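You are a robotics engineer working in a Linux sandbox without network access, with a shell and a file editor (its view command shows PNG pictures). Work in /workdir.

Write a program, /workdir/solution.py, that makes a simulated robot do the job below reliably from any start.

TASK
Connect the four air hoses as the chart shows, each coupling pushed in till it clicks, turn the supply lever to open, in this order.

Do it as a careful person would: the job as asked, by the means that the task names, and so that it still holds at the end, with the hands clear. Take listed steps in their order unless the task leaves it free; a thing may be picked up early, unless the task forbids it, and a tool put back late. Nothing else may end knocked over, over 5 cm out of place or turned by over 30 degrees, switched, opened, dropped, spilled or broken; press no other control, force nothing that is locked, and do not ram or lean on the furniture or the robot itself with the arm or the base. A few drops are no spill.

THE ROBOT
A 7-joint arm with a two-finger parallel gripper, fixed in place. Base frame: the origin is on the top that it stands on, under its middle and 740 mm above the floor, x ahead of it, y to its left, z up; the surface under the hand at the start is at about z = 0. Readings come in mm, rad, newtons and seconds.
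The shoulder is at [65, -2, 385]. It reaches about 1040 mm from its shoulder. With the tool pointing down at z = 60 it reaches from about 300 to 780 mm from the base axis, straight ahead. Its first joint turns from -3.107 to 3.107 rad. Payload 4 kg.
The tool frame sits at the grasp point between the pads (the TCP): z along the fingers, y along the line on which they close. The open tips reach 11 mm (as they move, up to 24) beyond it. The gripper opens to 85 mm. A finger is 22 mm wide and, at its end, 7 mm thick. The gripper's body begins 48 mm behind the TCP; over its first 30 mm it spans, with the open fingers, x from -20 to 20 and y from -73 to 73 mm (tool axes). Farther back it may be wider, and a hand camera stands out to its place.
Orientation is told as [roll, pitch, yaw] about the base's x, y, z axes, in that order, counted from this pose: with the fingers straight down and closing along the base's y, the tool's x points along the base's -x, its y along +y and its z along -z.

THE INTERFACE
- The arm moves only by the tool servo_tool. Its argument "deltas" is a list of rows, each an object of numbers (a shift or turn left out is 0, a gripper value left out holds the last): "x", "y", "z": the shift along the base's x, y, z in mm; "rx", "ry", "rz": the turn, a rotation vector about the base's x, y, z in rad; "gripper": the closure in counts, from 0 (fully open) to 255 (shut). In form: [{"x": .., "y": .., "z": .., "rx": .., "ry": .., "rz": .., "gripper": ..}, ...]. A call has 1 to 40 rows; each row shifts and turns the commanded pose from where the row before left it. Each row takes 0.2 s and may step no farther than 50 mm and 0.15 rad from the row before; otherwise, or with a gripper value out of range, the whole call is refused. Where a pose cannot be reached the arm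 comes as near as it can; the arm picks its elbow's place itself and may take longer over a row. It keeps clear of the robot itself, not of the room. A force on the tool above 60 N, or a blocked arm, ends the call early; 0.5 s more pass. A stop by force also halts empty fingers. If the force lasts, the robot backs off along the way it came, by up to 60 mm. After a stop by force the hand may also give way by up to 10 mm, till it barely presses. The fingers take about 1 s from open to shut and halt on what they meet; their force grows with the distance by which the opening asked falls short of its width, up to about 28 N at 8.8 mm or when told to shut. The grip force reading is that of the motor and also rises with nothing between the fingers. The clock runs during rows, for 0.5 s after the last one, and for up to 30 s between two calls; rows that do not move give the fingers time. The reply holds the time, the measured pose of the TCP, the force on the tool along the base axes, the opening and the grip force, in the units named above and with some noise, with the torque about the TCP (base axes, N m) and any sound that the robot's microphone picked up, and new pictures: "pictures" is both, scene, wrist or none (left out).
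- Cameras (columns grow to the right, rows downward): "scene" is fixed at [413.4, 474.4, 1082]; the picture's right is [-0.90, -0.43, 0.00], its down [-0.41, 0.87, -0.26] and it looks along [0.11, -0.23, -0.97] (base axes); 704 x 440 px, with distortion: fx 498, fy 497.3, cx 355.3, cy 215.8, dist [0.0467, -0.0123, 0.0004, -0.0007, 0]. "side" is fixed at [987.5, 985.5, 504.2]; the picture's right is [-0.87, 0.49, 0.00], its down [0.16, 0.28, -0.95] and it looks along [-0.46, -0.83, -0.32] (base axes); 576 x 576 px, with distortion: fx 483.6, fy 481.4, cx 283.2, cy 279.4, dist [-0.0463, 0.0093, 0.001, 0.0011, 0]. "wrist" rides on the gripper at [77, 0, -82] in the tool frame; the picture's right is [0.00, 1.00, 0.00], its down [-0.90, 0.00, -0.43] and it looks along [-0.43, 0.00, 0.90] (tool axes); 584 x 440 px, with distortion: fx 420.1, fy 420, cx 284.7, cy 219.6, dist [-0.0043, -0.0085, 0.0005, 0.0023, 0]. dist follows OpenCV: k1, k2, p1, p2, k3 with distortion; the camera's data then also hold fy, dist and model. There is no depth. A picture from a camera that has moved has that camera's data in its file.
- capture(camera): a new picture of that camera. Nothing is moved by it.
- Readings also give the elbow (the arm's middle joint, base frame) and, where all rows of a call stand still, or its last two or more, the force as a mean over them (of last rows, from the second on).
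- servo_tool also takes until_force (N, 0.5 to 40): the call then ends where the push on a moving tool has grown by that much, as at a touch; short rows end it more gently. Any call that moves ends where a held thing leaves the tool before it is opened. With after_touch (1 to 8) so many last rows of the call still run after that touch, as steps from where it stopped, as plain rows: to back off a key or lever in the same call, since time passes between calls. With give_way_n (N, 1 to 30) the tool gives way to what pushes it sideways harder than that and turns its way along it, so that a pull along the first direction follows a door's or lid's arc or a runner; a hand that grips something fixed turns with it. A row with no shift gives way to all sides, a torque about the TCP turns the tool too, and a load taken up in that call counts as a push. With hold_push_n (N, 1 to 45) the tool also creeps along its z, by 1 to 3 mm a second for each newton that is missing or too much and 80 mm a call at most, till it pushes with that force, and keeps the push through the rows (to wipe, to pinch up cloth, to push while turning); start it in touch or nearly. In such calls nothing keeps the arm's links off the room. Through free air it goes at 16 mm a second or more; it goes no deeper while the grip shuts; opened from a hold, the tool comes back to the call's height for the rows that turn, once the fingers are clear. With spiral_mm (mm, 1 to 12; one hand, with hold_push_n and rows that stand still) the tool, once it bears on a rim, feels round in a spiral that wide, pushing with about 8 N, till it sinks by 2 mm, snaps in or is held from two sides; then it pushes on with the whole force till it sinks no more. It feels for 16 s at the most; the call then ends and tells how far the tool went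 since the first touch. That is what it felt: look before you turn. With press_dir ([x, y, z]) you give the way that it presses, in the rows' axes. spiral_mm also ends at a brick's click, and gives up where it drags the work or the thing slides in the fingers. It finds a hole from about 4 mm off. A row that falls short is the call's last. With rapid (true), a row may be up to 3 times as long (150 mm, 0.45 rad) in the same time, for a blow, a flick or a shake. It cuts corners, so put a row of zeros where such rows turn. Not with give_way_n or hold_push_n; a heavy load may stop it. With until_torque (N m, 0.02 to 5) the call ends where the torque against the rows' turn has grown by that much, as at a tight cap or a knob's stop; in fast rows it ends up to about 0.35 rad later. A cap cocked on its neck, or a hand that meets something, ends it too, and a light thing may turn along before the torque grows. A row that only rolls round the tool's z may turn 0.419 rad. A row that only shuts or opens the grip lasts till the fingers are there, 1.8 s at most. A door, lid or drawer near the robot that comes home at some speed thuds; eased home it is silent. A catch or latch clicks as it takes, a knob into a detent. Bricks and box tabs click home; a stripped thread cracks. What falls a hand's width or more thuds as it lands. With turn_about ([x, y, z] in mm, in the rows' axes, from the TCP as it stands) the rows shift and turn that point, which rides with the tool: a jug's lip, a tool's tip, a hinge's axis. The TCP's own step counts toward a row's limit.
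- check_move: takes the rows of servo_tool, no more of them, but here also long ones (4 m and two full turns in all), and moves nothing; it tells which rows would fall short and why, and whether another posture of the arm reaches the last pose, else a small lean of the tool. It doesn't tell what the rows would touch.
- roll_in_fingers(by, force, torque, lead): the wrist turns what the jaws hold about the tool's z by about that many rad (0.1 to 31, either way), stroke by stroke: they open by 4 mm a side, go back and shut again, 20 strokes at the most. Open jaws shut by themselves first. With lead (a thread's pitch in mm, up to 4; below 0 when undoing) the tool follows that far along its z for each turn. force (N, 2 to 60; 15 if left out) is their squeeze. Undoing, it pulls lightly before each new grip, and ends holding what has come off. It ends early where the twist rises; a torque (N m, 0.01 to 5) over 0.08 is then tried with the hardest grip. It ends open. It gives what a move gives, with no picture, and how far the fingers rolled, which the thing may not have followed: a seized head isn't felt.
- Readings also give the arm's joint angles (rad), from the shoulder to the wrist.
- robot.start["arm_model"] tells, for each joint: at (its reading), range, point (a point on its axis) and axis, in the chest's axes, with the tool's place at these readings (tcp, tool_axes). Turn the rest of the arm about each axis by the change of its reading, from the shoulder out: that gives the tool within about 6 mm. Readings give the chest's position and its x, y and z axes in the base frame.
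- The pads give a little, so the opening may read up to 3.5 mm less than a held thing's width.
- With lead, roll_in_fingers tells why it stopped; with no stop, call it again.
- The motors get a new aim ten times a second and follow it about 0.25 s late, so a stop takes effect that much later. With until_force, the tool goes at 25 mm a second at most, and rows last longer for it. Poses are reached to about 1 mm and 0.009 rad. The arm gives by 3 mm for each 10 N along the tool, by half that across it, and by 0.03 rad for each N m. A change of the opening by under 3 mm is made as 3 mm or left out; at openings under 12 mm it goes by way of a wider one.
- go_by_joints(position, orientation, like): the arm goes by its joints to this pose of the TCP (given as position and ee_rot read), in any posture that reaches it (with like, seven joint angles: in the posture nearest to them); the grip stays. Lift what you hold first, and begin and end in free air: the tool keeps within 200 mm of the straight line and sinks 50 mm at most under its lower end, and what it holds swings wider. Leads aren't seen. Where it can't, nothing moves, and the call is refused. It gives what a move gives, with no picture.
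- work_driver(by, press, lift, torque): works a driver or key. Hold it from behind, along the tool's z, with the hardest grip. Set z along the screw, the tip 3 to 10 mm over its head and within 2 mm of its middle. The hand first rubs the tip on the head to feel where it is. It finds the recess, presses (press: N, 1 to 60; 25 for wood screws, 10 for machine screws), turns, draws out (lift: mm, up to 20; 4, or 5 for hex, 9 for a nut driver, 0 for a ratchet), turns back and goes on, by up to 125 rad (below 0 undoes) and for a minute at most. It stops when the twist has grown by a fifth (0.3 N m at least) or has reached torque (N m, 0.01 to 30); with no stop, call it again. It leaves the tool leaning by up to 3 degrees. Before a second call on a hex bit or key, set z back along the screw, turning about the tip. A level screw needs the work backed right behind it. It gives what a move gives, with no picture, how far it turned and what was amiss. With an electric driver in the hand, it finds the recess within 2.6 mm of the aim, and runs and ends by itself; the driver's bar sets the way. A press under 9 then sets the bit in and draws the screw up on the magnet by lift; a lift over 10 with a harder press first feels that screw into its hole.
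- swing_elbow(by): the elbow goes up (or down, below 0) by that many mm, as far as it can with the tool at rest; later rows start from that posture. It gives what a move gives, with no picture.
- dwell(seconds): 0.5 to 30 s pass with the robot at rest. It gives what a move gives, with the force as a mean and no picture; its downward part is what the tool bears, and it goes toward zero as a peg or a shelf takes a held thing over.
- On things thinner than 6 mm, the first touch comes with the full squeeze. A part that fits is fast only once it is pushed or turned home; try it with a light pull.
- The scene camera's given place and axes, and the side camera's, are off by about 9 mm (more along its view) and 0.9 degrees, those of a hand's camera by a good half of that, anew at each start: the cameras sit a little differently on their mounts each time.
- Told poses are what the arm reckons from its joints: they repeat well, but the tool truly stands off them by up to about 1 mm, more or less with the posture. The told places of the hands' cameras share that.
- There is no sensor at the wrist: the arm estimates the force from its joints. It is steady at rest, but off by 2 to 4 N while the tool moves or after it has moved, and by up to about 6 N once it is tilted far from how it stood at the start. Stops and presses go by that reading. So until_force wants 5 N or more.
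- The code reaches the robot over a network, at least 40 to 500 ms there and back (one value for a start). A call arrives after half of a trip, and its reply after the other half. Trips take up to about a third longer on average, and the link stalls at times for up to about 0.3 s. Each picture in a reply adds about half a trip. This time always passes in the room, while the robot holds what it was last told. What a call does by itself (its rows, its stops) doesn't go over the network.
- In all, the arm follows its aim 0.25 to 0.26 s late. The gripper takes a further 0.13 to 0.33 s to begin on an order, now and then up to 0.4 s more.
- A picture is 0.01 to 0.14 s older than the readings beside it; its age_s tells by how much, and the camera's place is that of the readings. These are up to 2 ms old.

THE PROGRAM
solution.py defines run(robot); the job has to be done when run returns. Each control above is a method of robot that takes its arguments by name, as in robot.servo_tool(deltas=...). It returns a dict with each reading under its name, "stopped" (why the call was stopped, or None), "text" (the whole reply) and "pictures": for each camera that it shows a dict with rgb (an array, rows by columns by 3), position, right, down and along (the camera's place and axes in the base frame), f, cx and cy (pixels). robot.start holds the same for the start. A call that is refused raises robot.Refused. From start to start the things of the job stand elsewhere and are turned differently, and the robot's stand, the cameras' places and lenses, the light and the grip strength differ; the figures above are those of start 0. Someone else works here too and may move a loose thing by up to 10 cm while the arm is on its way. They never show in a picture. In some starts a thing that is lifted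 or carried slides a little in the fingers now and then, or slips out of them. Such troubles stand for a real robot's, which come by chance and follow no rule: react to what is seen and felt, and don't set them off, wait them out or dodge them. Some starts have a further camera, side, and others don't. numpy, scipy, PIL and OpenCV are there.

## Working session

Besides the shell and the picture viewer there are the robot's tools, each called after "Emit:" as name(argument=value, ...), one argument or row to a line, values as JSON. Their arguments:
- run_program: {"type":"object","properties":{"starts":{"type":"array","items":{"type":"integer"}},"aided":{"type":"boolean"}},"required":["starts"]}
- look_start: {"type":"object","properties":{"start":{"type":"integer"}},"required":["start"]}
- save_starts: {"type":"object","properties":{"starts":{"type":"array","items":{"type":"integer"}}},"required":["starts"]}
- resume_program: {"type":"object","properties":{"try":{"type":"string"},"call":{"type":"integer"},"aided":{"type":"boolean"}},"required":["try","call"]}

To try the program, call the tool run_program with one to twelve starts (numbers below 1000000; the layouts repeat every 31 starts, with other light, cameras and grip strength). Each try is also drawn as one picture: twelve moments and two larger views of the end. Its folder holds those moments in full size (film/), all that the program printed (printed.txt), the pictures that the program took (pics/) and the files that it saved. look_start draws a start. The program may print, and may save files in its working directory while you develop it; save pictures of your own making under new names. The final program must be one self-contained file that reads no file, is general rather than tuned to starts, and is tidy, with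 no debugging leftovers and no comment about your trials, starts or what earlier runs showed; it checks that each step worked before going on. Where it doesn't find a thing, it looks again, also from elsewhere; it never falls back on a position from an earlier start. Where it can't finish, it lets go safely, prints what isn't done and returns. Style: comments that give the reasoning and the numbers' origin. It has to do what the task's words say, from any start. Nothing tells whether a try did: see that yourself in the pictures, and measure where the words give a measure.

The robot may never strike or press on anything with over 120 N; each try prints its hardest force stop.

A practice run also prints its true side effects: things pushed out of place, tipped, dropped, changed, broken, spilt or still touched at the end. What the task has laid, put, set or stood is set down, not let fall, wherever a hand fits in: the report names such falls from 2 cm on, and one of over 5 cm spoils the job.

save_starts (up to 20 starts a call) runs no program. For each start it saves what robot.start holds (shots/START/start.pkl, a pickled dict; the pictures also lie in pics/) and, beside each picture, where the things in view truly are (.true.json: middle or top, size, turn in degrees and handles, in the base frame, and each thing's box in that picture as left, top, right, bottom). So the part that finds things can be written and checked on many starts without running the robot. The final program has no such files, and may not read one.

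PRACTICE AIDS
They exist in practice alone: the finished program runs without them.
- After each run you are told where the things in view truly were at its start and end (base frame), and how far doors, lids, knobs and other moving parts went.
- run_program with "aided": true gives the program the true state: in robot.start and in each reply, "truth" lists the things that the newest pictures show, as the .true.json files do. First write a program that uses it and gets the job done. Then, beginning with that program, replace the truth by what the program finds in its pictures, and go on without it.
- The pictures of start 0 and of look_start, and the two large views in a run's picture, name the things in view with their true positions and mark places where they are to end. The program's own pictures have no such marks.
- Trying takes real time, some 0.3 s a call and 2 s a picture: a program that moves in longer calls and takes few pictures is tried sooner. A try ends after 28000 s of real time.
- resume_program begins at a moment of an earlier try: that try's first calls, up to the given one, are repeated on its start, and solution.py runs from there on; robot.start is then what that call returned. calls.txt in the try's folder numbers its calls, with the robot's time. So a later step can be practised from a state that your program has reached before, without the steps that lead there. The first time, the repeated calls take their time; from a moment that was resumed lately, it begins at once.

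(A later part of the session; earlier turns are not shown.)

View /workdir/v/a.png

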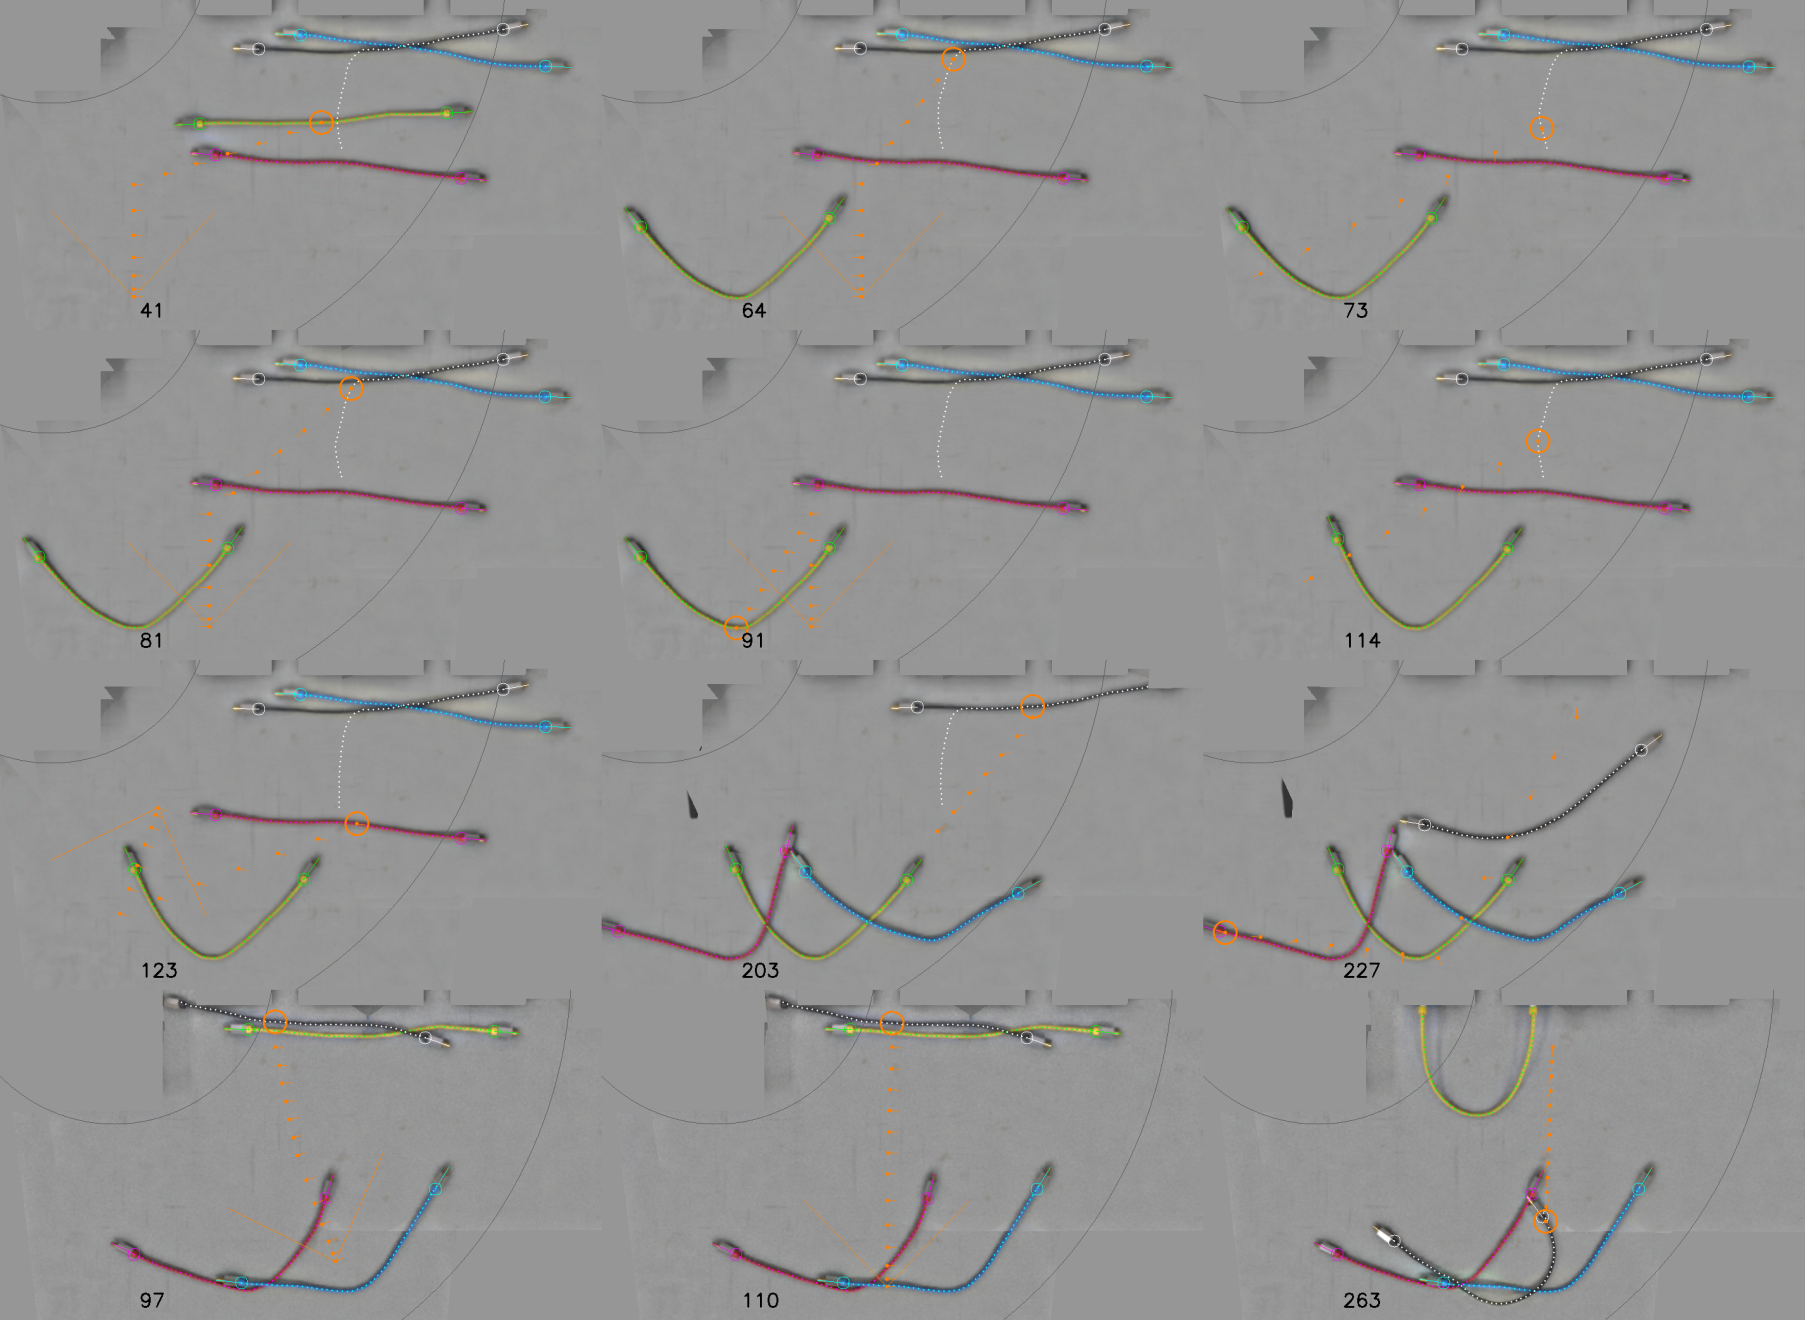

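```bash
cd /workdir; wc -l src/*.py; cat src/a_head.py src/b_view.py src/c_arm.py
```

```text
  148 src/a_head.py
   69 src/b_view.py
  133 src/c_arm.py
   86 src/d_ports.py
  139 src/e_station.py
  189 src/f_table.py
  257 src/g_plan.py
  373 src/h_job.py
 1394 total
"""Pipe four air hoses as the chart shows, then open the supply lever.

Lengths are in mm and angles in rad, in the base frame. A pose is the array
[x, y, z, heading, lean, tilt] of the TCP, see tool_axes().
"""
import itertools
from collections import defaultdict, namedtuple

import cv2
import numpy as np
from scipy import ndimage, optimize
from scipy.spatial import KDTree
from scipy.spatial.distance import cdist
from scipy.spatial.transform import Rotation

DEG = np.pi / 180
UP = np.array([0.0, 0.0, 1.0])
COLOURS = ("blue", "red", "yellow", "black")
RED, YELLOW, BLACK = 1, 2, 3

# Sizes of the equipment, measured in hand-camera pictures.
PORT_Z = 40.0          # height of all ports over the table
RING_RADIUS = 9.2      # outer edge of the blue ring round a port
# Ports from left to right, facing them, counted from the valve block's middle.
# This only tells where to look: each port is then measured.
PORT_ROW = np.array([-220.0, -180.0, -57.0, -19.0, 19.0, 57.0, 180.0, 220.0])
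PORT_NAMES = ("DOWN", "UP", "1", "2", "3", "4", "OUT", "IN")
BLOCKS = (slice(0, 2), slice(2, 6), slice(6, 8))
# A coupling is a collar in the hose's colour (9 long), a steel hexagon (23 long,
# 13 to 15 thick) and a brass nipple. Its place is its collar's middle.
NIPPLE = 13.0
COLLAR_WIDTH = 11.5
HOSE_WIDTH = 6.0
HOSE_LENGTH = 389.0    # from collar to collar
LOOP_DEPTH = 185.0     # a connected hose reaches so far out from the blocks
LYING_Z = 6.5          # height of a coupling's axis on the table
SEATED = 27.0          # collar from the block's face, with the hexagon against it
UNLATCHED = 6.0        # just before its click, a coupling stands so much farther out
LEVER = np.array([56.0, 14.0])   # the red bar; it turns 7 mm from one end
LEVER_Z = 108.0

# Heights of the TCP. Nearly shut fingers reach 24 mm beyond it.
GRASP_Z = 25.0         # tips 1 mm over the table
CARRY_Z = 74.0         # tips just over plugged couplings; the hose's far end stays lying
TRAVEL_Z = 155.0       # tips over everything on the blocks
# The pads (22 wide) hold the collar and end 2 mm behind the hexagon. Its shoulder then
# takes the push for the click, which is about as much as friction alone would hold.
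BEHIND_COLLAR = 8.5
OPENING = 20.0         # 4 mm to spare each side, and still clear of the next port
FORECOURT = 70.0       # from this far off the blocks, the hand can turn at CARRY_Z

# Arm: from its model, the shoulder and the way from the wrist to the TCP. Upper
# arm and forearm span 243 to 735 mm; the margins keep the elbow off its ends.
SHOULDER = np.array([60.0, 0.0, 385.0])
WRIST_TO_TCP = 309.5
SPAN = (252.0, 722.0)
WRIST_TURN = 165 * DEG   # the last joint's range, less 10 degrees


class GiveUp(Exception):
    """The job cannot be carried on."""


# ---------------------------------------------------------------- geometry

def length(v):
    return np.linalg.norm(v, axis=-1)


def unit(v):
    return v / length(v)[..., None]


def wrap(angle):
    return (angle + np.pi) % (2 * np.pi) - np.pi


def level(heading):
    """The level unit vector of a heading."""
    return np.stack([np.cos(heading), np.sin(heading), np.zeros_like(heading)], -1)


def heading_of(v):
    return np.arctan2(v[..., 1], v[..., 0])


def around(points, headings, along, across):
    """For each point, the grid of points (..., n, 3) so far along and across its heading."""
    along, across = np.array(list(itertools.product(along, across)), float).T[..., None]
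    headings = np.asarray(headings, float)[..., None]
    return points[..., None, :] + along * level(headings) + across * level(headings + 90 * DEG)


def tool_axes(pose):
    """Tool axes as columns. The hand camera stands out toward `heading`; `tilt` turns
    the fingers away from that side, and `lean` rolls the hand about the heading."""
    return Rotation.from_euler("ZXY", pose[3:]).as_matrix() * [1, -1, -1]


def wrist_of(pose):
    """The wrist's place, from the shoulder."""
    return pose[:3] - WRIST_TO_TCP * tool_axes(pose)[:, 2] - SHOULDER


def within_reach(pose):
    """The pose, shifted on the level as far as the arm's span asks for."""
    wrist = wrist_of(pose)
    near, far = np.sqrt(np.maximum(np.square(SPAN) - wrist[2] ** 2, SPAN[0] ** 2))
    radius = np.hypot(*wrist[:2])
    shift = wrist[:2] * (np.clip(radius, near, far) / radius - 1)
    return shifted(pose, np.r_[shift, 0])


def shifted(pose, shift):
    return pose + np.r_[shift, 0, 0, 0]


def at_height(pose, z):
    return np.r_[pose[:2], z, pose[3:]]


def divided(corners, pace):
    """Poses along straight legs, a row apart: at most 48 mm and 0.14 rad, times `pace`."""
    poses = [corners[0]]
    for start, end in zip(corners, corners[1:]):
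        leg = end - start
        rows = max(length(leg[:3]) / 48, length(leg[3:]) / 0.14,
                   Rotation.from_matrix(tool_axes(end) @ tool_axes(start).T).magnitude() / 0.14)
        poses.extend(np.linspace(start, end, int(rows / pace) + 2)[1:])
    return poses


def track(corners, pace=1.0):
    """The poses of a move, row by row. It bends round what is out of the arm's reach."""
    return divided([corners[0], *map(within_reach, divided(corners, pace)[1:])], pace * 1.03)


def out_of_reach(pose):
    return length(within_reach(pose) - pose)


def viewing_pose(target, heading, elevation, distance, roll=0.0):
    """Puts the hand camera at this bearing from the target. The target then lies 16
    degrees off the tool's z: the middle of the part of the picture above the fingers."""
    sight = np.cos(elevation) * level(heading) + np.sin(elevation) * UP
    turn = Rotation.from_euler("ZXY", [heading, 0, 74 * DEG - elevation])
    pose = np.r_[target, (Rotation.from_rotvec(roll * sight) * turn).as_euler("ZXY")]
    return shifted(pose, distance * sight - tool_axes(pose) @ [77, 0, -82])

# ---------------------------------------------------------------- pictures

class View:
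    """A picture with its camera. `mount` is the camera's error on its mount: a shift
    and a rotation vector, both in the camera's axes."""

    def __init__(self, picture, mount):
        self.rgb = np.asarray(picture["rgb"], np.float32)
        self.matrix = np.array([[picture["f"], 0, picture["cx"]],
                                [0, picture.get("fy", picture["f"]), picture["cy"]],
                                [0, 0, 1.0]])
        self.dist = np.array(picture.get("dist", np.zeros(5)), float)
        self.told_eye = np.array(picture["position"], float)
        self.told_axes = Rotation.from_matrix(
            np.column_stack([picture["right"], picture["down"], picture["along"]]))
        self.remount(mount)

    def remount(self, mount):
        self.eye = self.told_eye + self.told_axes.apply(mount[:3])
        self.axes = (self.told_axes * Rotation.from_rotvec(mount[3:])).as_matrix()

    def pixels(self, points):
        """Where points (..., 3) show. Those far outside the view land at -1000."""
        local = (np.asarray(points, float) - self.eye) @ self.axes
        depth = np.maximum(local[..., 2], 1e-3)
        x, y = local[..., 0] / depth, local[..., 1] / depth
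        k1, k2, p1, p2, k3 = self.dist
        r2 = x * x + y * y
        gain = 1 + r2 * (k1 + r2 * (k2 + r2 * k3))
        bent = np.stack([x * gain + 2 * p1 * x * y + p2 * (r2 + 2 * x * x),
                         y * gain + 2 * p2 * x * y + p1 * (r2 + 2 * y * y)], -1)
        pixels = bent * np.diag(self.matrix)[:2] + self.matrix[:2, 2]
        return np.where(r2[..., None] < 2, pixels, -1000.0)

    def rays(self, pixels):
        flat = cv2.undistortPoints(np.asarray(pixels, float).reshape(-1, 1, 2),
                                   self.matrix, self.dist)[:, 0]
        return unit(np.c_[flat, np.ones(len(flat))] @ self.axes.T)

    def at_height(self, pixels, z):
        rays = self.rays(pixels)
        return self.eye + rays * ((z - self.eye[2]) / rays[:, 2:])

    def sample(self, image, points):
        """The image's values at a grid of points (rows, columns, 3); 0 outside it."""
        return cv2.remap(image, self.pixels(points).astype(np.float32), None, cv2.INTER_LINEAR)

    def balanced(self):
        """The picture with the grey that fills most of it (table, blocks) scaled to 1,
        which takes out the camera's brightness and colour cast."""
        flat = self.rgb[::4, ::4].reshape(-1, 3)
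        light = flat.sum(1)
        return self.rgb / np.median(flat[light >= np.percentile(light, 25)], axis=0)


def blueness(rgb):
    """0 on any grey, about 1 on the blue of the rings and of the hose."""
    return (rgb[..., 2] - rgb[..., 0]) / (rgb.mean(-1) + 0.15)



def inks(rgb):
    """How much of each hose colour the pixels hold, 0 to 1, on a ground of 1, 1, 1.
    The divisors are the hoses' own values; brass counts as a weak yellow."""
    red, green, blue = np.moveaxis(rgb / (rgb.mean(-1, keepdims=True) + 0.15), -1, 0)
    maps = [(blue - red) / 0.9, red - np.maximum(green, blue),
            (np.minimum(red, green) - blue) / 0.8, (0.72 - rgb.max(-1)) / 0.33]
    return np.clip(maps, 0, 1).astype(np.float32)

# ---------------------------------------------------------------- the arm

class Arm:
    """Moves by poses. servo_tool counts from the last commanded pose, kept in `aim`."""

    def __init__(self, robot):
        self.robot = robot
        self.reply = robot.start
        self.mount = np.zeros(6)
        self.aim = self.pose

    @property
    def pose(self):
        """The measured pose. Its heading is unwound as the last joint is, which stands
        near 0 when the camera points away from the shoulder."""
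        turn = Rotation.from_euler("xyz", self.reply["ee_rot"]) * Rotation.from_euler("z", np.pi)
        pose = np.r_[self.reply["position"], turn.as_euler("ZXY")]
        wound = heading_of(wrist_of(pose)) + self.reply["joint angles"][6]
        pose[3] = wound + wrap(pose[3] - wound)
        return pose

    @property
    def force(self):
        return np.array(self.reply["wrist_force"])

    @property
    def width(self):
        return self.reply["gripper_width"]

    @property
    def heard_click(self):
        return "snap" in str(self.reply.get("heard"))

    @staticmethod
    def unwound(pose):
        """The same pose with the heading that the last joint (+-175 degrees) can take."""
        outward = heading_of(wrist_of(pose))
        return np.r_[pose[:3], outward + wrap(pose[3] - outward), pose[4:]]

    @staticmethod
    def rows(poses):
        """The rows that lead from each pose to the next."""
        poses = np.asarray(poses)
        turns = Rotation.from_euler("ZXY", poses[:, 3:])
        steps = np.c_[np.diff(poses[:, :3], axis=0), (turns[1:] * turns[:-1].inv()).as_rotvec()]
        return [dict(zip(("x", "y", "z", "rx", "ry", "rz"), map(float, step))) for step in steps]

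    def send(self, rows, **options):
        """One call. False if it ended early or fell short, which also resets the aim."""
        self.reply = self.robot.servo_tool(deltas=rows, **options)
        if self.reply["stopped"] or "out of reach" in self.reply["text"]:
            self.aim = self.pose
            return False
        return True

    def move(self, *corners, pace=1.0, opening=None, rest=0, **options):
        """Goes through the poses, then stands for `rest` rows. False if it fell short."""
        poses = track([self.aim, *corners], pace)
        rows = self.rows(poses) + [{"x": 0.0}] * rest
        if opening is not None:
            rows[0] = dict(rows[0], gripper=self.counts(opening))
        self.aim = poses[-1]
        batch = 30 if options else min(int(8 / pace), 30)
        for i in range(0, len(poses) - 1, batch):
            if len(poses) > 3 and pace > 0.5 and not options:
                self.tuck_elbow()
            if not self.send(rows[i:i + batch + rest * (i + batch >= len(poses) - 1)], **options):
                return False
        return True

    def tuck_elbow(self):
        """The arm shares each turn of the hand with its elbow, which so wanders aside
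        by some 70 mm a radian and would meet the wall. At its highest it is back in line."""
        aside = level(heading_of(wrist_of(self.pose)) + 90 * DEG)
        if abs((self.reply["elbow"] - SHOULDER) @ aside) > 60:
            self.reply = self.robot.swing_elbow(by=300)

    def settle(self, *corners, **options):
        """A move that ends in free air, and then makes up the millimetre that it is off."""
        if not self.move(*corners, rest=1, **options):
            return False
        self.aim = self.pose
        return self.move(corners[-1])

    def rise(self):
        self.move(at_height(self.aim, max(self.aim[2], TRAVEL_Z)))

    @staticmethod
    def counts(opening):
        """The closure for an opening, from the gripper's own readings."""
        return round(float(np.interp(opening, [0, 17.3, 31.5, 53.1, 85], [255, 200, 160, 100, 0])))

    def grip(self, opening):
        self.send([{"gripper": self.counts(opening)}])

    def look(self):
        return View(self.robot.capture(camera="wrist")["pictures"]["wrist"], self.mount)

    def look_at(self, target, *bearing):
        """A picture from that bearing, with the fingers opened out of its way. From move
        to move the elbow drifts aside; high over the table there is room to right it."""
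        pose = self.unwound(viewing_pose(target, *bearing))
        reached = self.move(pose, opening=85, rest=1)
        joints = self.reply["joint angles"]
        if pose[2] > 350 and (not reached or abs(joints[2]) > 0.45 or joints[5] < 0):
            self.straighten(pose)
        if self.width < 80:
            self.grip(85)
        return self.look()

    def unfold(self):
        """The arm may start with its shoulder flipped, and swings wide as it rights that.
        So it first turns away from the wall on its right, out over the open table."""
        bearing, radius = heading_of(self.aim), length(self.aim[:2])
        self.move(*(np.r_[radius * level(angle)[:2], self.aim[2], self.aim[3] + angle - bearing,
                          0, 0] for angle in np.linspace(bearing, 60 * DEG, 5)), pace=0.5)
        self.straighten(np.r_[self.aim[:3], 90 * DEG, 0, 0])

    def straighten(self, pose):
        """Goes to a pose in free air with the elbow up and the wrist unwound."""
        pose = self.unwound(within_reach(pose))
        outward = heading_of(wrist_of(pose))
        turn = Rotation.from_euler("ZXY", pose[3:]) * Rotation.from_euler("z", np.pi)
        try:
            self.reply = self.robot.go_by_joints(
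                position=pose[:3].tolist(), orientation=turn.as_euler("xyz").tolist(),
                like=[float(outward), 0.4, 0.0, 1.5, 0.0, 1.2, float(pose[3] - outward)])
            self.send([{"x": 0.0}])
            self.aim = self.pose
        except self.robot.Refused:
            self.move(pose, rest=2)
```

```bash
cd /workdir; cat src/f_table.py
```

```text
# ---------------------------------------------------------------- the hoses

# line: points 8 mm apart along what shows of it; couplings: (collar, nipple's heading);
# under: the colours of the hoses that lie on it.
Hose = namedtuple("Hose", "line couplings under")


class Table:
    """A top view of the table before the ports, 1 mm a pixel, merged from views."""

    def __init__(self, station, views):
        corners = station.place(list(itertools.product((-650, 550), (-20, 500), (0,))))
        self.corner = corners.min(0)
        columns, rows = np.meshgrid(*map(np.arange, np.ptp(corners, axis=0)[:2]))
        grid = np.dstack([columns, rows, np.full(rows.shape, LYING_Z)]) + self.corner
        self.inks = np.zeros((4, *rows.shape), np.float32)   # each from the steepest view
        # A hose that rises to a port shows elsewhere in each view, and would break at
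        # a seam. So hoses are followed on the inks of all views laid over each other.
        self.strokes = self.inks.copy()
        self.steepness = np.zeros(rows.shape)
        self.rgb = np.ones(grid.shape)  #DEV
        for view in views:
            seen = self.visible(station, view, grid)
            if not seen.any():
                continue
            top = view.sample(view.rgb, grid)
            top[~seen] = np.median(top[seen][::7], axis=0)
            # A median far wider than a hose leaves the bare table, with its light and shade.
            top /= np.maximum(cv2.medianBlur(top.astype(np.uint8), 61), 20)
            ink = inks(cv2.GaussianBlur(top, (0, 0), 0.6))
            # The shadow that lines a coloured hose is no black hose.
            ink[BLACK] *= np.clip(1.5 - 2 * ndimage.maximum_filter(ink[:BLACK].max(0), 7), 0, 1)
            steepness = seen * view.eye[2] / length(grid - view.eye)
            self.rgb[steepness > self.steepness] = top[steepness > self.steepness]  #DEV
            self.inks = np.where(steepness > self.steepness, ink, self.inks)
            self.strokes = np.maximum(self.strokes, ink * seen)
            self.steepness = np.maximum(self.steepness, steepness)
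        self.bare = (1 - ndimage.maximum_filter(self.strokes.max(0), 5)) * (self.steepness > 0)

    def visible(self, station, view, grid):
        """Where the view shows the table, past fingers, blocks and the robot's foot."""
        high, wide = view.rgb.shape[:2]
        clear = np.ones((high, wide), np.float32)
        finger = np.array([[0, 1], [0, 0.84], [0.13, 0.63], [0.28, 0.63], [0.28, 0.9], [0.22, 1]])
        for outline in (finger, np.abs([1, 0] - finger)):
            cv2.fillConvexPoly(clear, (outline * [wide, high]).astype(np.int32), 0)
        seen = (view.sample(clear, grid) > 0.999).astype(np.uint8)
        solids = [station.place(list(itertools.product(*box.T))) for box in station.FIXTURES]
        solids.append(np.minimum(list(itertools.product(*station.FOOT[0].T)), [1e4, 1e4, 100]))
        for solid in solids:
            rays = np.minimum(solid - view.eye, [1e4, 1e4, -20])
            shadow = view.eye + rays * (LYING_Z - view.eye[2]) / rays[:, 2:] - self.corner
            cv2.fillConvexPoly(seen, cv2.convexHull(shadow[:, :2].astype(np.int32)), 0)
        return seen > 0

    def at(self, image, points):
        columns, rows, _ = np.moveaxis(points - self.corner, -1, 0)
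        return ndimage.map_coordinates(image, [rows, columns], order=1)

    def ink(self, colour, points, headings, along, across):
        """The mean ink on a small grid round each point."""
        return self.at(self.inks[colour], around(points, headings, along, across)).mean(-1)

    def guesses(self, colour, spacing):
        """Points of that colour, each with every heading."""
        rows, columns = np.nonzero(self.inks[colour][::spacing, ::spacing] > 0.5)
        points = spacing * np.c_[columns, rows, 0 * rows] + self.corner
        headings = np.arange(36) * 10 * DEG
        return np.repeat(points, len(headings), axis=0), np.tile(headings, len(points))

    def coupling_likeness(self, colour, collars, headings):
        """About 0.55 on a coupling; near 0 if collar, hose, bare hexagon or nipple lacks."""
        def ink(which, along, across):
            return self.ink(which, collars, headings, along, across)

        def beside(which, along):
            return np.minimum(ink(which, along, [-8]), ink(which, along, [8]))

        def yellowest(along, across):
            return self.at(self.inks[YELLOW], around(collars, headings, along, across)).max(-1)

        collar = ink(colour, (-3, 0, 3), (-4, 0, 4)) - ink(colour, (6.5, 9), (-3, 3))
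        hose = ink(colour, (-9, -14, -19), (-2, 2)) - beside(colour, (-12, -19))
        hexagon = 1 - np.maximum(*(ink(which, (14, 23), (-3, 3)) for which in (colour, YELLOW)))
        # Brass stays under 0.7, unlike a yellow collar, and has bare table round it.
        rim = np.maximum(yellowest((30, 35, 40, 45), (-8, 8)), yellowest([48], (-5, 0, 5)))
        nipple = (ink(YELLOW, (32, 35, 38), (-1.5, 1.5)) - 0.9 * rim
                  - 4 * np.maximum(yellowest((32, 35, 38), (-3, 0, 3)) - 0.72, 0))
        return np.prod(np.clip([collar, hose, hexagon, nipple], 0.1, 1) - 0.1, axis=0) ** 0.25

    def couplings(self, colour):
        collars, headings = self.guesses(colour, 2)
        brass = self.ink(YELLOW, collars, headings, [35], [0]) > 0.15
        collars, headings = collars[brass], headings[brass]
        scores = self.coupling_likeness(colour, collars, headings)
        found = []
        while len(found) < 4 and scores.max(initial=0) > 0.35:
            first = np.r_[collars[scores.argmax(), :2], headings[scores.argmax()]]
            x, y, heading = optimize.fmin(
                lambda v: -self.coupling_likeness(colour, np.r_[v[:2], 0], v[2]), first,
                initial_simplex=first + np.eye(4, 3) * [1, 1, 0.04], xtol=0.02, disp=False)
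            found.append((np.array([x, y, 0]), heading))
            scores[length(collars - found[-1][0]) < 14] = 0
        return found

    def hose_likeness(self, colour, points, headings, reach):
        """About 0.9 on the middle of a hose that runs straight so far either way."""
        along = np.linspace(-reach, reach, 7)
        sides = [self.ink(colour, points, headings, along, [side]) for side in (-8, 8)]
        return self.ink(colour, points, headings, along, (-2, 0, 2)) - np.maximum(*sides)

    def follow(self, colour, point, heading):
        """The smooth line on from a point that gathers the most ink, with that gain.
        Many lines are kept in the race, so the winner gets under crossing hoses."""
        turns = np.array([0, -4, 4, -9, 9, -18, 18]) * DEG
        lines, headings, gains = point[None, None], np.array([heading]), np.zeros(1)
        best = (0.0, lines[0])
        for _ in range(int(HOSE_LENGTH / 8) + 1):
            parents = np.repeat(np.arange(len(lines)), len(turns))
            headings = np.add.outer(headings, turns).ravel()
            points = lines[parents, -1] + 8 * level(headings)
            ink = self.at(self.strokes[colour], around(points, headings, (-4, 0), (-1.5, 1.5)))
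            gains = (np.subtract.outer(gains, 2.5 * turns ** 2).ravel()
                     + ink.mean(-1) - 0.2 - 0.5 * self.at(self.bare, points))
            order = np.argsort(-gains)
            cells = np.round(np.c_[points[:, :2] / 2, headings / 0.1]) @ [1e6, 1e3, 1]
            keep = order[np.sort(np.unique(cells[order], return_index=True)[1])[:60]]
            lines = np.concatenate([lines[parents[keep]], points[keep, None]], axis=1)
            headings, gains = headings[keep], gains[keep]
            if gains[0] > best[0]:
                best = (gains[0], lines[0])
            elif gains[0] < best[0] - 4:
                break
        return best

    def hose(self, colour):
        """The hose of that colour, followed from its couplings and its clearest stretches."""
        couplings = self.couplings(colour)
        lines = [self.follow(colour, collar, heading + np.pi) for collar, heading in couplings]
        # A coupling counts only with some 5 cm of smooth hose behind it; a clear one with half.
        couplings = [coupling for coupling, (gain, _) in zip(couplings, lines)
                     if gain > (2 if self.coupling_likeness(colour, *coupling) > 0.45 else 4)]
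        points, headings = self.guesses(colour, 4)
        scores = self.hose_likeness(colour, points, headings, 14)
        while len(lines) < 6:
            for _, line in lines:
                scores[cdist(points, line).min(1) < 20] = 0
            if scores.max(initial=0) < 0.45:
                break
            seed = scores.argmax()
            (gain, line), (more, back) = (self.follow(colour, points[seed], headings[seed] + turn)
                                          for turn in (0, np.pi))
            lines.append((gain + more - 2, np.vstack([back[:0:-1], line])))
        gain, line = max(lines, key=lambda found: found[0], default=(0, None))
        if gain < 5:
            return None
        # Where a hose dips under the yellow one it looks like a coupling, but runs on.
        couplings = [(collar, heading) for collar, heading in couplings
                     if np.all(length(line[8:-8] - collar) > 10)]
        return Hose(line, couplings, self.covers(colour, line))

    def covers(self, colour, line):
        """The other colours that fill a gap in this hose."""
        fine = np.linspace(line[:-1], line[1:], 4, endpoint=False, axis=1).reshape(-1, 3)
        ink = np.array([self.at(ink, fine) for ink in self.inks])
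        # A raised stretch may be traced beside where it shows: that makes no gap.
        traced = ndimage.binary_dilation(ink[colour] > 0.6, iterations=8)
        return set(ink.argmax(0)[traced & (ink.max(0) > 0.42)].tolist()) - {colour}

    def shows(self, colours, points):
        """For each point, whether a hose of one of these colours lies on top there."""
        return self.at(self.inks[list(colours)].max(0, initial=0), points) > 0.65

    def footing(self, point, heading):
        """Where to centre the open fingers (22 by 7 at their tips) over a hose, so that
        neither lands on a hose beside it."""
        offsets = np.arange(-6, 7)
        middles = around(point, heading, [0], offsets)
        across = np.outer((-1, 1), OPENING / 2 + np.arange(-1, 10)).ravel()
        covered = self.shows(range(4), around(middles, heading, range(-11, 12, 2), across))
        return middles[np.argmin(covered.mean(-1) + 0.003 * np.abs(offsets))]

    def unseen_ends(self, hose):
        """The places where the hose runs out of the views."""
        ends = hose.line[[0, -1]]
        beyond = ends + 45 * unit(ends - hose.line[[2, -3]])
        return list(beyond[self.at(self.steepness, beyond) == 0])
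```

```bash
cd /workdir; cat src/g_plan.py
```

```text
# ---------------------------------------------------------------- choosing a move

# grasp: pose on the table; nipple: its heading, or None for a grasp on the bare hose;
# route: poses to carry it through; port: where the coupling goes, or None to lay it down.
Move = namedtuple("Move", "cost colour grasp nipple route port")


def dragged(end, slack, way):
    """Where a hose's other end lies at each step of the way. It is heavy for so soft a
    hose, so it stays put until the hose is taut and then follows."""
    ends = []
    for point in way:
        gap = end - point
        end = point + gap * np.minimum(1, slack / (length(gap)[..., None] + 1e-9))
        ends.append(end)
    return np.array(ends)


def footprint(line):
    """Points all over a hose and its couplings."""
    couplings = around(line[[0, -1]], heading_of(line[[0, -1]] - line[[2, -3]]),
                       (0, 9, 18, 27, 36), (-4, 4))
    return np.vstack([line, (line[1:] + line[:-1]) / 2, *couplings])


class Planner:
    """Finds the best next move for one hose. Costs are in mm of room given up.

    Two rules keep the hoses from tangling. A hose carries along what lies on it, so
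    the top one goes first. And a finished loop would pin what lies under it, so loose
    hoses are laid aside from its ground before it is made."""

    def __init__(self, station, hoses, colour, wanted, setbacks, tries):
        """`setbacks`: where grasps came to nothing. `tries`: where this hose was to be
        taken since the last plug went in."""
        self.station, self.colour, self.hose = station, colour, hoses[colour]
        self.wanted = wanted
        self.setbacks, self.tries = np.reshape(setbacks, (-1, 3)), np.reshape(tries, (-1, 3))
        ports = np.flatnonzero(wanted == colour).tolist()
        self.open_ports = [port for port in ports if port not in station.plugged]
        self.anchors = [station.before(port, FORECOURT) for port in ports
                        if port in station.plugged]
        spots = station.place(list(itertools.product(range(-600, 400, 40), range(90, 460, 40), [0])))
        self.spots = spots[station.room(spots) >= 0]

        plugs = np.bincount(wanted[list(station.plugged)], minlength=4)
        self.unfinished = set(np.flatnonzero(plugs < 2))
        prints = {other: footprint(hose.line) for other, hose in hoses.items()}
        urgent = {other for other in self.unfinished & set(hoses)
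                  if plugs[other] or self.intrusion(prints[other], self.unfinished - {other}).max() > 0}
        others = set(hoses) - {colour}
        self.others, self.urgent = (KDTree(np.vstack([SHOULDER, *(prints[other] for other in some)]))
                                    for some in (others, others & urgent))
        self.hindered = any(plugs[other] for other in self.hose.under) or any(
            self.intrusion(prints[other], {colour}).max() > 0 for other in others if not plugs[other])
        self.in_the_way = any(colour == other or colour in hoses[other].under for other in urgent)

    def intrusion(self, points, colours):
        """How deep points lie in the ground of those hoses' loops."""
        left, outward, _ = np.moveaxis(self.station.own(points), -1, 0)
        depths = [np.full_like(left, -np.inf)]
        for colour in colours:
            high, low = self.station.own(self.station.ports[self.wanted == colour])[:, 0]
            depths.append(np.min([LOOP_DEPTH - outward, left - low + 15, high + 15 - left], axis=0))
        return np.max(depths, axis=0)

    def trespass(self, points):
        """Cost of leaving a hose that has to wait there, with 40 mm to spare."""
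        return self.hindered * 3 * np.maximum(self.intrusion(points, range(4)) + 40, 0)

    def gap(self, points):
        """From points to the next other hose."""
        return self.others.query(points)[0]

    def crowding(self, points):
        """Cost of leaving a coupling there: nil with 60 mm to spare for its grasp. Other
        hoses count less, as they leave gaps and may be gone by then."""
        return np.clip(60 - self.station.room(points), 0, 200) + np.clip(60 - self.gap(points), 0, 45)

    def windup(self, ends, anchor, port, bend=0):
        """Cost of a free end that lies turned so far from the side of its port that the
        last joint couldn't bring it round in one grasp. That begins 75 degrees off
        square to the arm; 25 are kept in hand, and the `bend` that the end may keep."""
        side = np.sign((anchor - self.station.ports[port]) @ self.station.left)
        off = side * wrap(heading_of(ends - SHOULDER) + 90 * DEG - heading_of(ends - anchor))
        return 200 * np.maximum(off + max(-side * bend, 0) - 50 * DEG, 0)

    def finger_room(self, point, heading):
        """From the ground that the fingers come down on and sweep to the next hose."""
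        ground = around(point, heading, (-11, 0, 11), np.linspace(-1, 1, 5) * (OPENING / 2 + 7))
        return self.gap(ground).min() - HOSE_WIDTH / 2

    def failures_near(self, point, radius):
        return np.sum(length(self.setbacks - point) < radius)

    def grasps(self, point, heading):
        """The grasps there, camera ahead or behind, that are in reach and hit nothing."""
        poses = [np.r_[point[:2], GRASP_Z, heading + side, 0, 0] for side in (np.pi, 0)]
        return [pose for pose in poses
                if out_of_reach(pose) < 0.01 and self.station.clearance(pose) > 4]

    def pinches(self, line):
        """Where the bare hose can be taken: index in the line, heading, grasps and cost."""
        for i in range(3, len(line) - 3):
            heading = heading_of(line[i + 2] - line[i - 2])
            if grasps := self.grasps(line[i], heading):
                cramped = np.clip(5 - self.finger_room(line[i], heading), 0, 6)
                failures = self.failures_near(line[i], 15) + self.failures_near(line[i], 60)
                yield i, heading, grasps, 50 * cramped + 100 * failures

    def way_out(self, point):
        return point + max(0, FORECOURT - self.station.outward(point)) * self.station.out

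    def cheapest(self, costs, grasps, ways, turns, heights=CARRY_Z, nipple=None, port=None):
        """The move along the cheapest way whose turns the last joint can follow."""
        if port is None:   # a place that did no good isn't tried again at once
            costs = costs + 60 * (cdist(ways[-1], self.tries) < 80).sum(1)
        for i in np.argsort(costs)[:np.isfinite(costs).sum()]:
            outward = heading_of(ways[:, i] - SHOULDER)
            options = []
            for grasp in grasps:
                first = outward[0] + wrap(grasp[3] - outward[0])
                options.append((np.abs(first + turns[:, i] - outward).max(), first))
            strain, first = min(options)
            if strain < WRIST_TURN:
                route = np.c_[ways[:, i], first + turns[:, i], np.zeros((len(ways), 2))]
                route[:, 2] = heights
                return [Move(costs[i], self.colour, np.r_[grasps[0][:3], first, 0, 0],
                             nipple, route, port)]
        return []

    def plug_moves(self, collar, nipple):
        """Takes a coupling to a port, straight or by way of a spot that leaves the other
        end in a good place. The hand turns with the hose, which so gets no twist."""
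        point = collar - BEHIND_COLLAR * level(nipple)
        grasps = self.grasps(point, nipple)
        if not grasps or self.finger_room(point, nipple) < 3 or self.failures_near(point, 15):
            return
        start = self.way_out(point)
        ends = self.hose.line[[0, -1]]
        other = self.anchors[0] if self.anchors else ends[length(ends - collar).argmax()]
        # The bend behind the held coupling takes up about 15 mm.
        slack = HOSE_LENGTH - BEHIND_COLLAR - (FORECOURT - SEATED if self.anchors else 15)
        slack = max(slack, length(start - other))
        for port in self.open_ports:
            goal = self.station.before(port, FORECOURT)
            stops = np.vstack([(start + goal) / 2, self.spots])
            ways = np.r_[np.linspace(start, stops, 7), np.linspace(stops, goal, 7)[1:]]
            tails = dragged(other, slack, ways)
            spans = length(ways - tails)
            bearings = np.unwrap(heading_of(ways - tails), axis=0)
            first = wrap(nipple - bearings[0])
            last = wrap(self.station.heading + np.pi - bearings[-1])
            bends = np.r_[np.linspace(first, 0, 7), np.linspace(0, last, 7)[1:]]
            # Ends that come close together throw the hose into a coil.
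            costs = (0.04 * length(np.diff(ways, axis=0)).sum(0)
                     + 0.5 * np.maximum(np.minimum(spans[[0, -1]].min(0), 250) - spans.min(0), 0))
            if self.anchors:
                # Slack bulges the way that the hose is bowed already. So an end on the wrong
                # side swings over nearly taut, and the hand bends it the right way as soon as
                # slack comes: fully at the 125 mm that a half circle takes up.
                wrong_side = (ways - other) @ (goal - other) < 0
                costs += 0.5 * np.max(wrong_side * (min(spans[0, 0], 310) - spans), axis=0)
                costs[length(stops - other) > slack - 15] = np.inf
                share = np.maximum.accumulate(np.clip((spans[0] - spans) / 125, 0, 1)) ** 0.5
                share = np.maximum(share, np.linspace([0], [1], len(ways)))
                bends = first + (last - first) * share
            else:
                # A dragged coupling ploughs up the hoses that it meets.
                ploughs = self.gap(np.linspace(tails[:-1], tails[1:], 4)).min((0, 1)) < 10
                costs += (self.crowding(tails[-1]) + 0.04 * length(tails[-1] - other)
                          + 0.4 * np.maximum(280 - spans[-1], 0) + 40 * ploughs
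                          + 0.3 * self.windup(tails[-1], goal, sum(self.open_ports) - port))
            turns = bearings + bends - bearings[0] - bends[0]
            yield from self.cheapest(costs, grasps, ways, turns, nipple=nipple, port=port)

    def lift_moves(self):
        """Lifts the hose by its middle, clear of the others, and lays it in a free place.
        It hangs as an arch 215 mm high, which would kink if it were stood on its tips.
        So it is tipped over sideways, and comes to lie as a V 260 wide and 135 deep."""
        line = self.hose.line
        headings = np.tile(np.arange(18) * 20 * DEG, len(self.spots))
        spots, ahead = np.repeat(self.spots, 18, axis=0), level(headings - 90 * DEG)
        legs = np.linspace(-1, 1, 21)[:, None, None]
        bodies = spots + 130 * legs * level(headings) - 135 * np.abs(legs) ** 1.6 * ahead
        arc = np.linspace(0, 80 * DEG, 7)
        landings = spots - 180 * (1 - np.sin(arc))[:, None, None] * ahead
        costs = (self.crowding(bodies[[0, -1]]).sum(0) + self.trespass(bodies).max(0)
                 + np.maximum(60 - self.gap(bodies), 0).mean(0)
                 + 3 * np.maximum(50 - self.urgent.query(bodies)[0].min(0), 0)
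                 + 0.02 * (700 - length(spots - self.station.origin)))   # fill from the far end
        costs[self.station.room(np.r_[bodies, landings]).min(0) < -20] = np.inf
        for i, heading, grasps, cost in self.pinches(line):
            # How far this may be from the middle, with what doesn't show of the hose.
            doubt = 8 * abs(i - (len(line) - 1) / 2) + abs(HOSE_LENGTH - 8 * (len(line) - 1)) / 2
            if doubt < 55:
                ways = np.r_[np.linspace(self.way_out(line[i]), landings[0], 7), landings]
                turns = np.outer(np.minimum(np.arange(14) / 6, 1),
                                 wrap(2 * (headings - heading)) / 2)
                heights = np.r_[[255 + doubt] * 7, GRASP_Z + (215 + doubt) * np.cos(arc)]
                yield from self.cheapest(costs + cost + 0.5 * doubt, grasps, ways, turns, heights)

    def drag_moves(self, line):
        """Pinches the hose and drags it, so that the line's last end comes to lie free."""
        for i, heading, grasps, cost in self.pinches(line):
            if self.anchors:
                other = self.anchors[0] - (FORECOURT - SEATED) * self.station.out
                slack = length(line[0] - other) + 8 * i - 35   # spare, not to tug at the plug
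                rest = max(HOSE_LENGTH - 35 - slack, 24)
            else:
                other, slack, rest = line[0], 8 * i, 8 * (len(line) - 1 - i)
            if slack < 90:
                continue
            ways = np.linspace(self.way_out(line[i]), self.spots, 7)
            tails = dragged(other, np.inf if self.anchors else slack, ways)
            spans = length(ways - tails)
            bearings = np.unwrap(heading_of(ways - tails), axis=0)
            turns = bearings - bearings[0] - np.linspace(0, wrap(heading - bearings[0]), len(ways))
            # An end of up to 150 mm rides along with the hand; from 230 mm on it trails.
            stiff = np.clip((230 - rest) / 80, 0, 1)
            ends = np.array([self.spots + rest * level(bearings[-1]), dragged(line[-1], rest, ways)[-1]])
            outcomes = 2 * self.crowding(ends)
            costs = (cost + 0.15 * rest + 0.04 * length(self.spots - line[i])
                     + 0.4 * np.maximum(slack - spans[-1], 0)
                     + 0.3 * np.maximum(np.minimum(spans[0], spans[-1]) - spans.min(0), 0))
            if self.anchors:
                bend = wrap(heading_of(line[-1] - line[-3]) - heading_of(line[-1] - other))
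                outcomes += self.windup(ends, other, self.open_ports[0], bend)
                costs[spans[-1] > slack] = np.inf
            else:   # lifting is better, where it can be done
                outcomes += self.trespass(ends) / 2
                costs += 150 + 0.2 * self.crowding(tails[-1]) + self.trespass(tails[-1]) / 2
            costs[length(self.spots - line[i]) < 40] = np.inf
            yield from self.cheapest(costs + [stiff, 1 - stiff] @ outcomes, grasps, ways, turns)

    def best(self):
        """The hose's best move, its cost now telling how soon it is due; else None."""
        moves = []
        if self.anchors or not self.hindered or len(self.tries) > 2:
            moves = [move for end in self.hose.couplings for move in self.plug_moves(*end)]
        if not moves:
            lines = [self.hose.line, self.hose.line[::-1]]
            if self.anchors:
                lines = [min(lines, key=lambda line: length(line[0] - self.anchors[0]))]
            else:
                moves.extend(self.lift_moves())
            moves.extend(move for line in lines for move in self.drag_moves(line))
        if not moves:
            return None
        move = min(moves, key=lambda move: move.cost)
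        # A hose that is begun is finished first; then comes one that can be begun, then
        # one that has to make way. One that two tries haven't helped lets others go first.
        rank = 0 if self.anchors else 1 if not self.hindered else 2 if self.in_the_way else 5
        rank += 3 * bool(self.hose.under) + max(len(self.tries) - 1, 0)
        return move._replace(cost=move.cost + 300 * rank)
```

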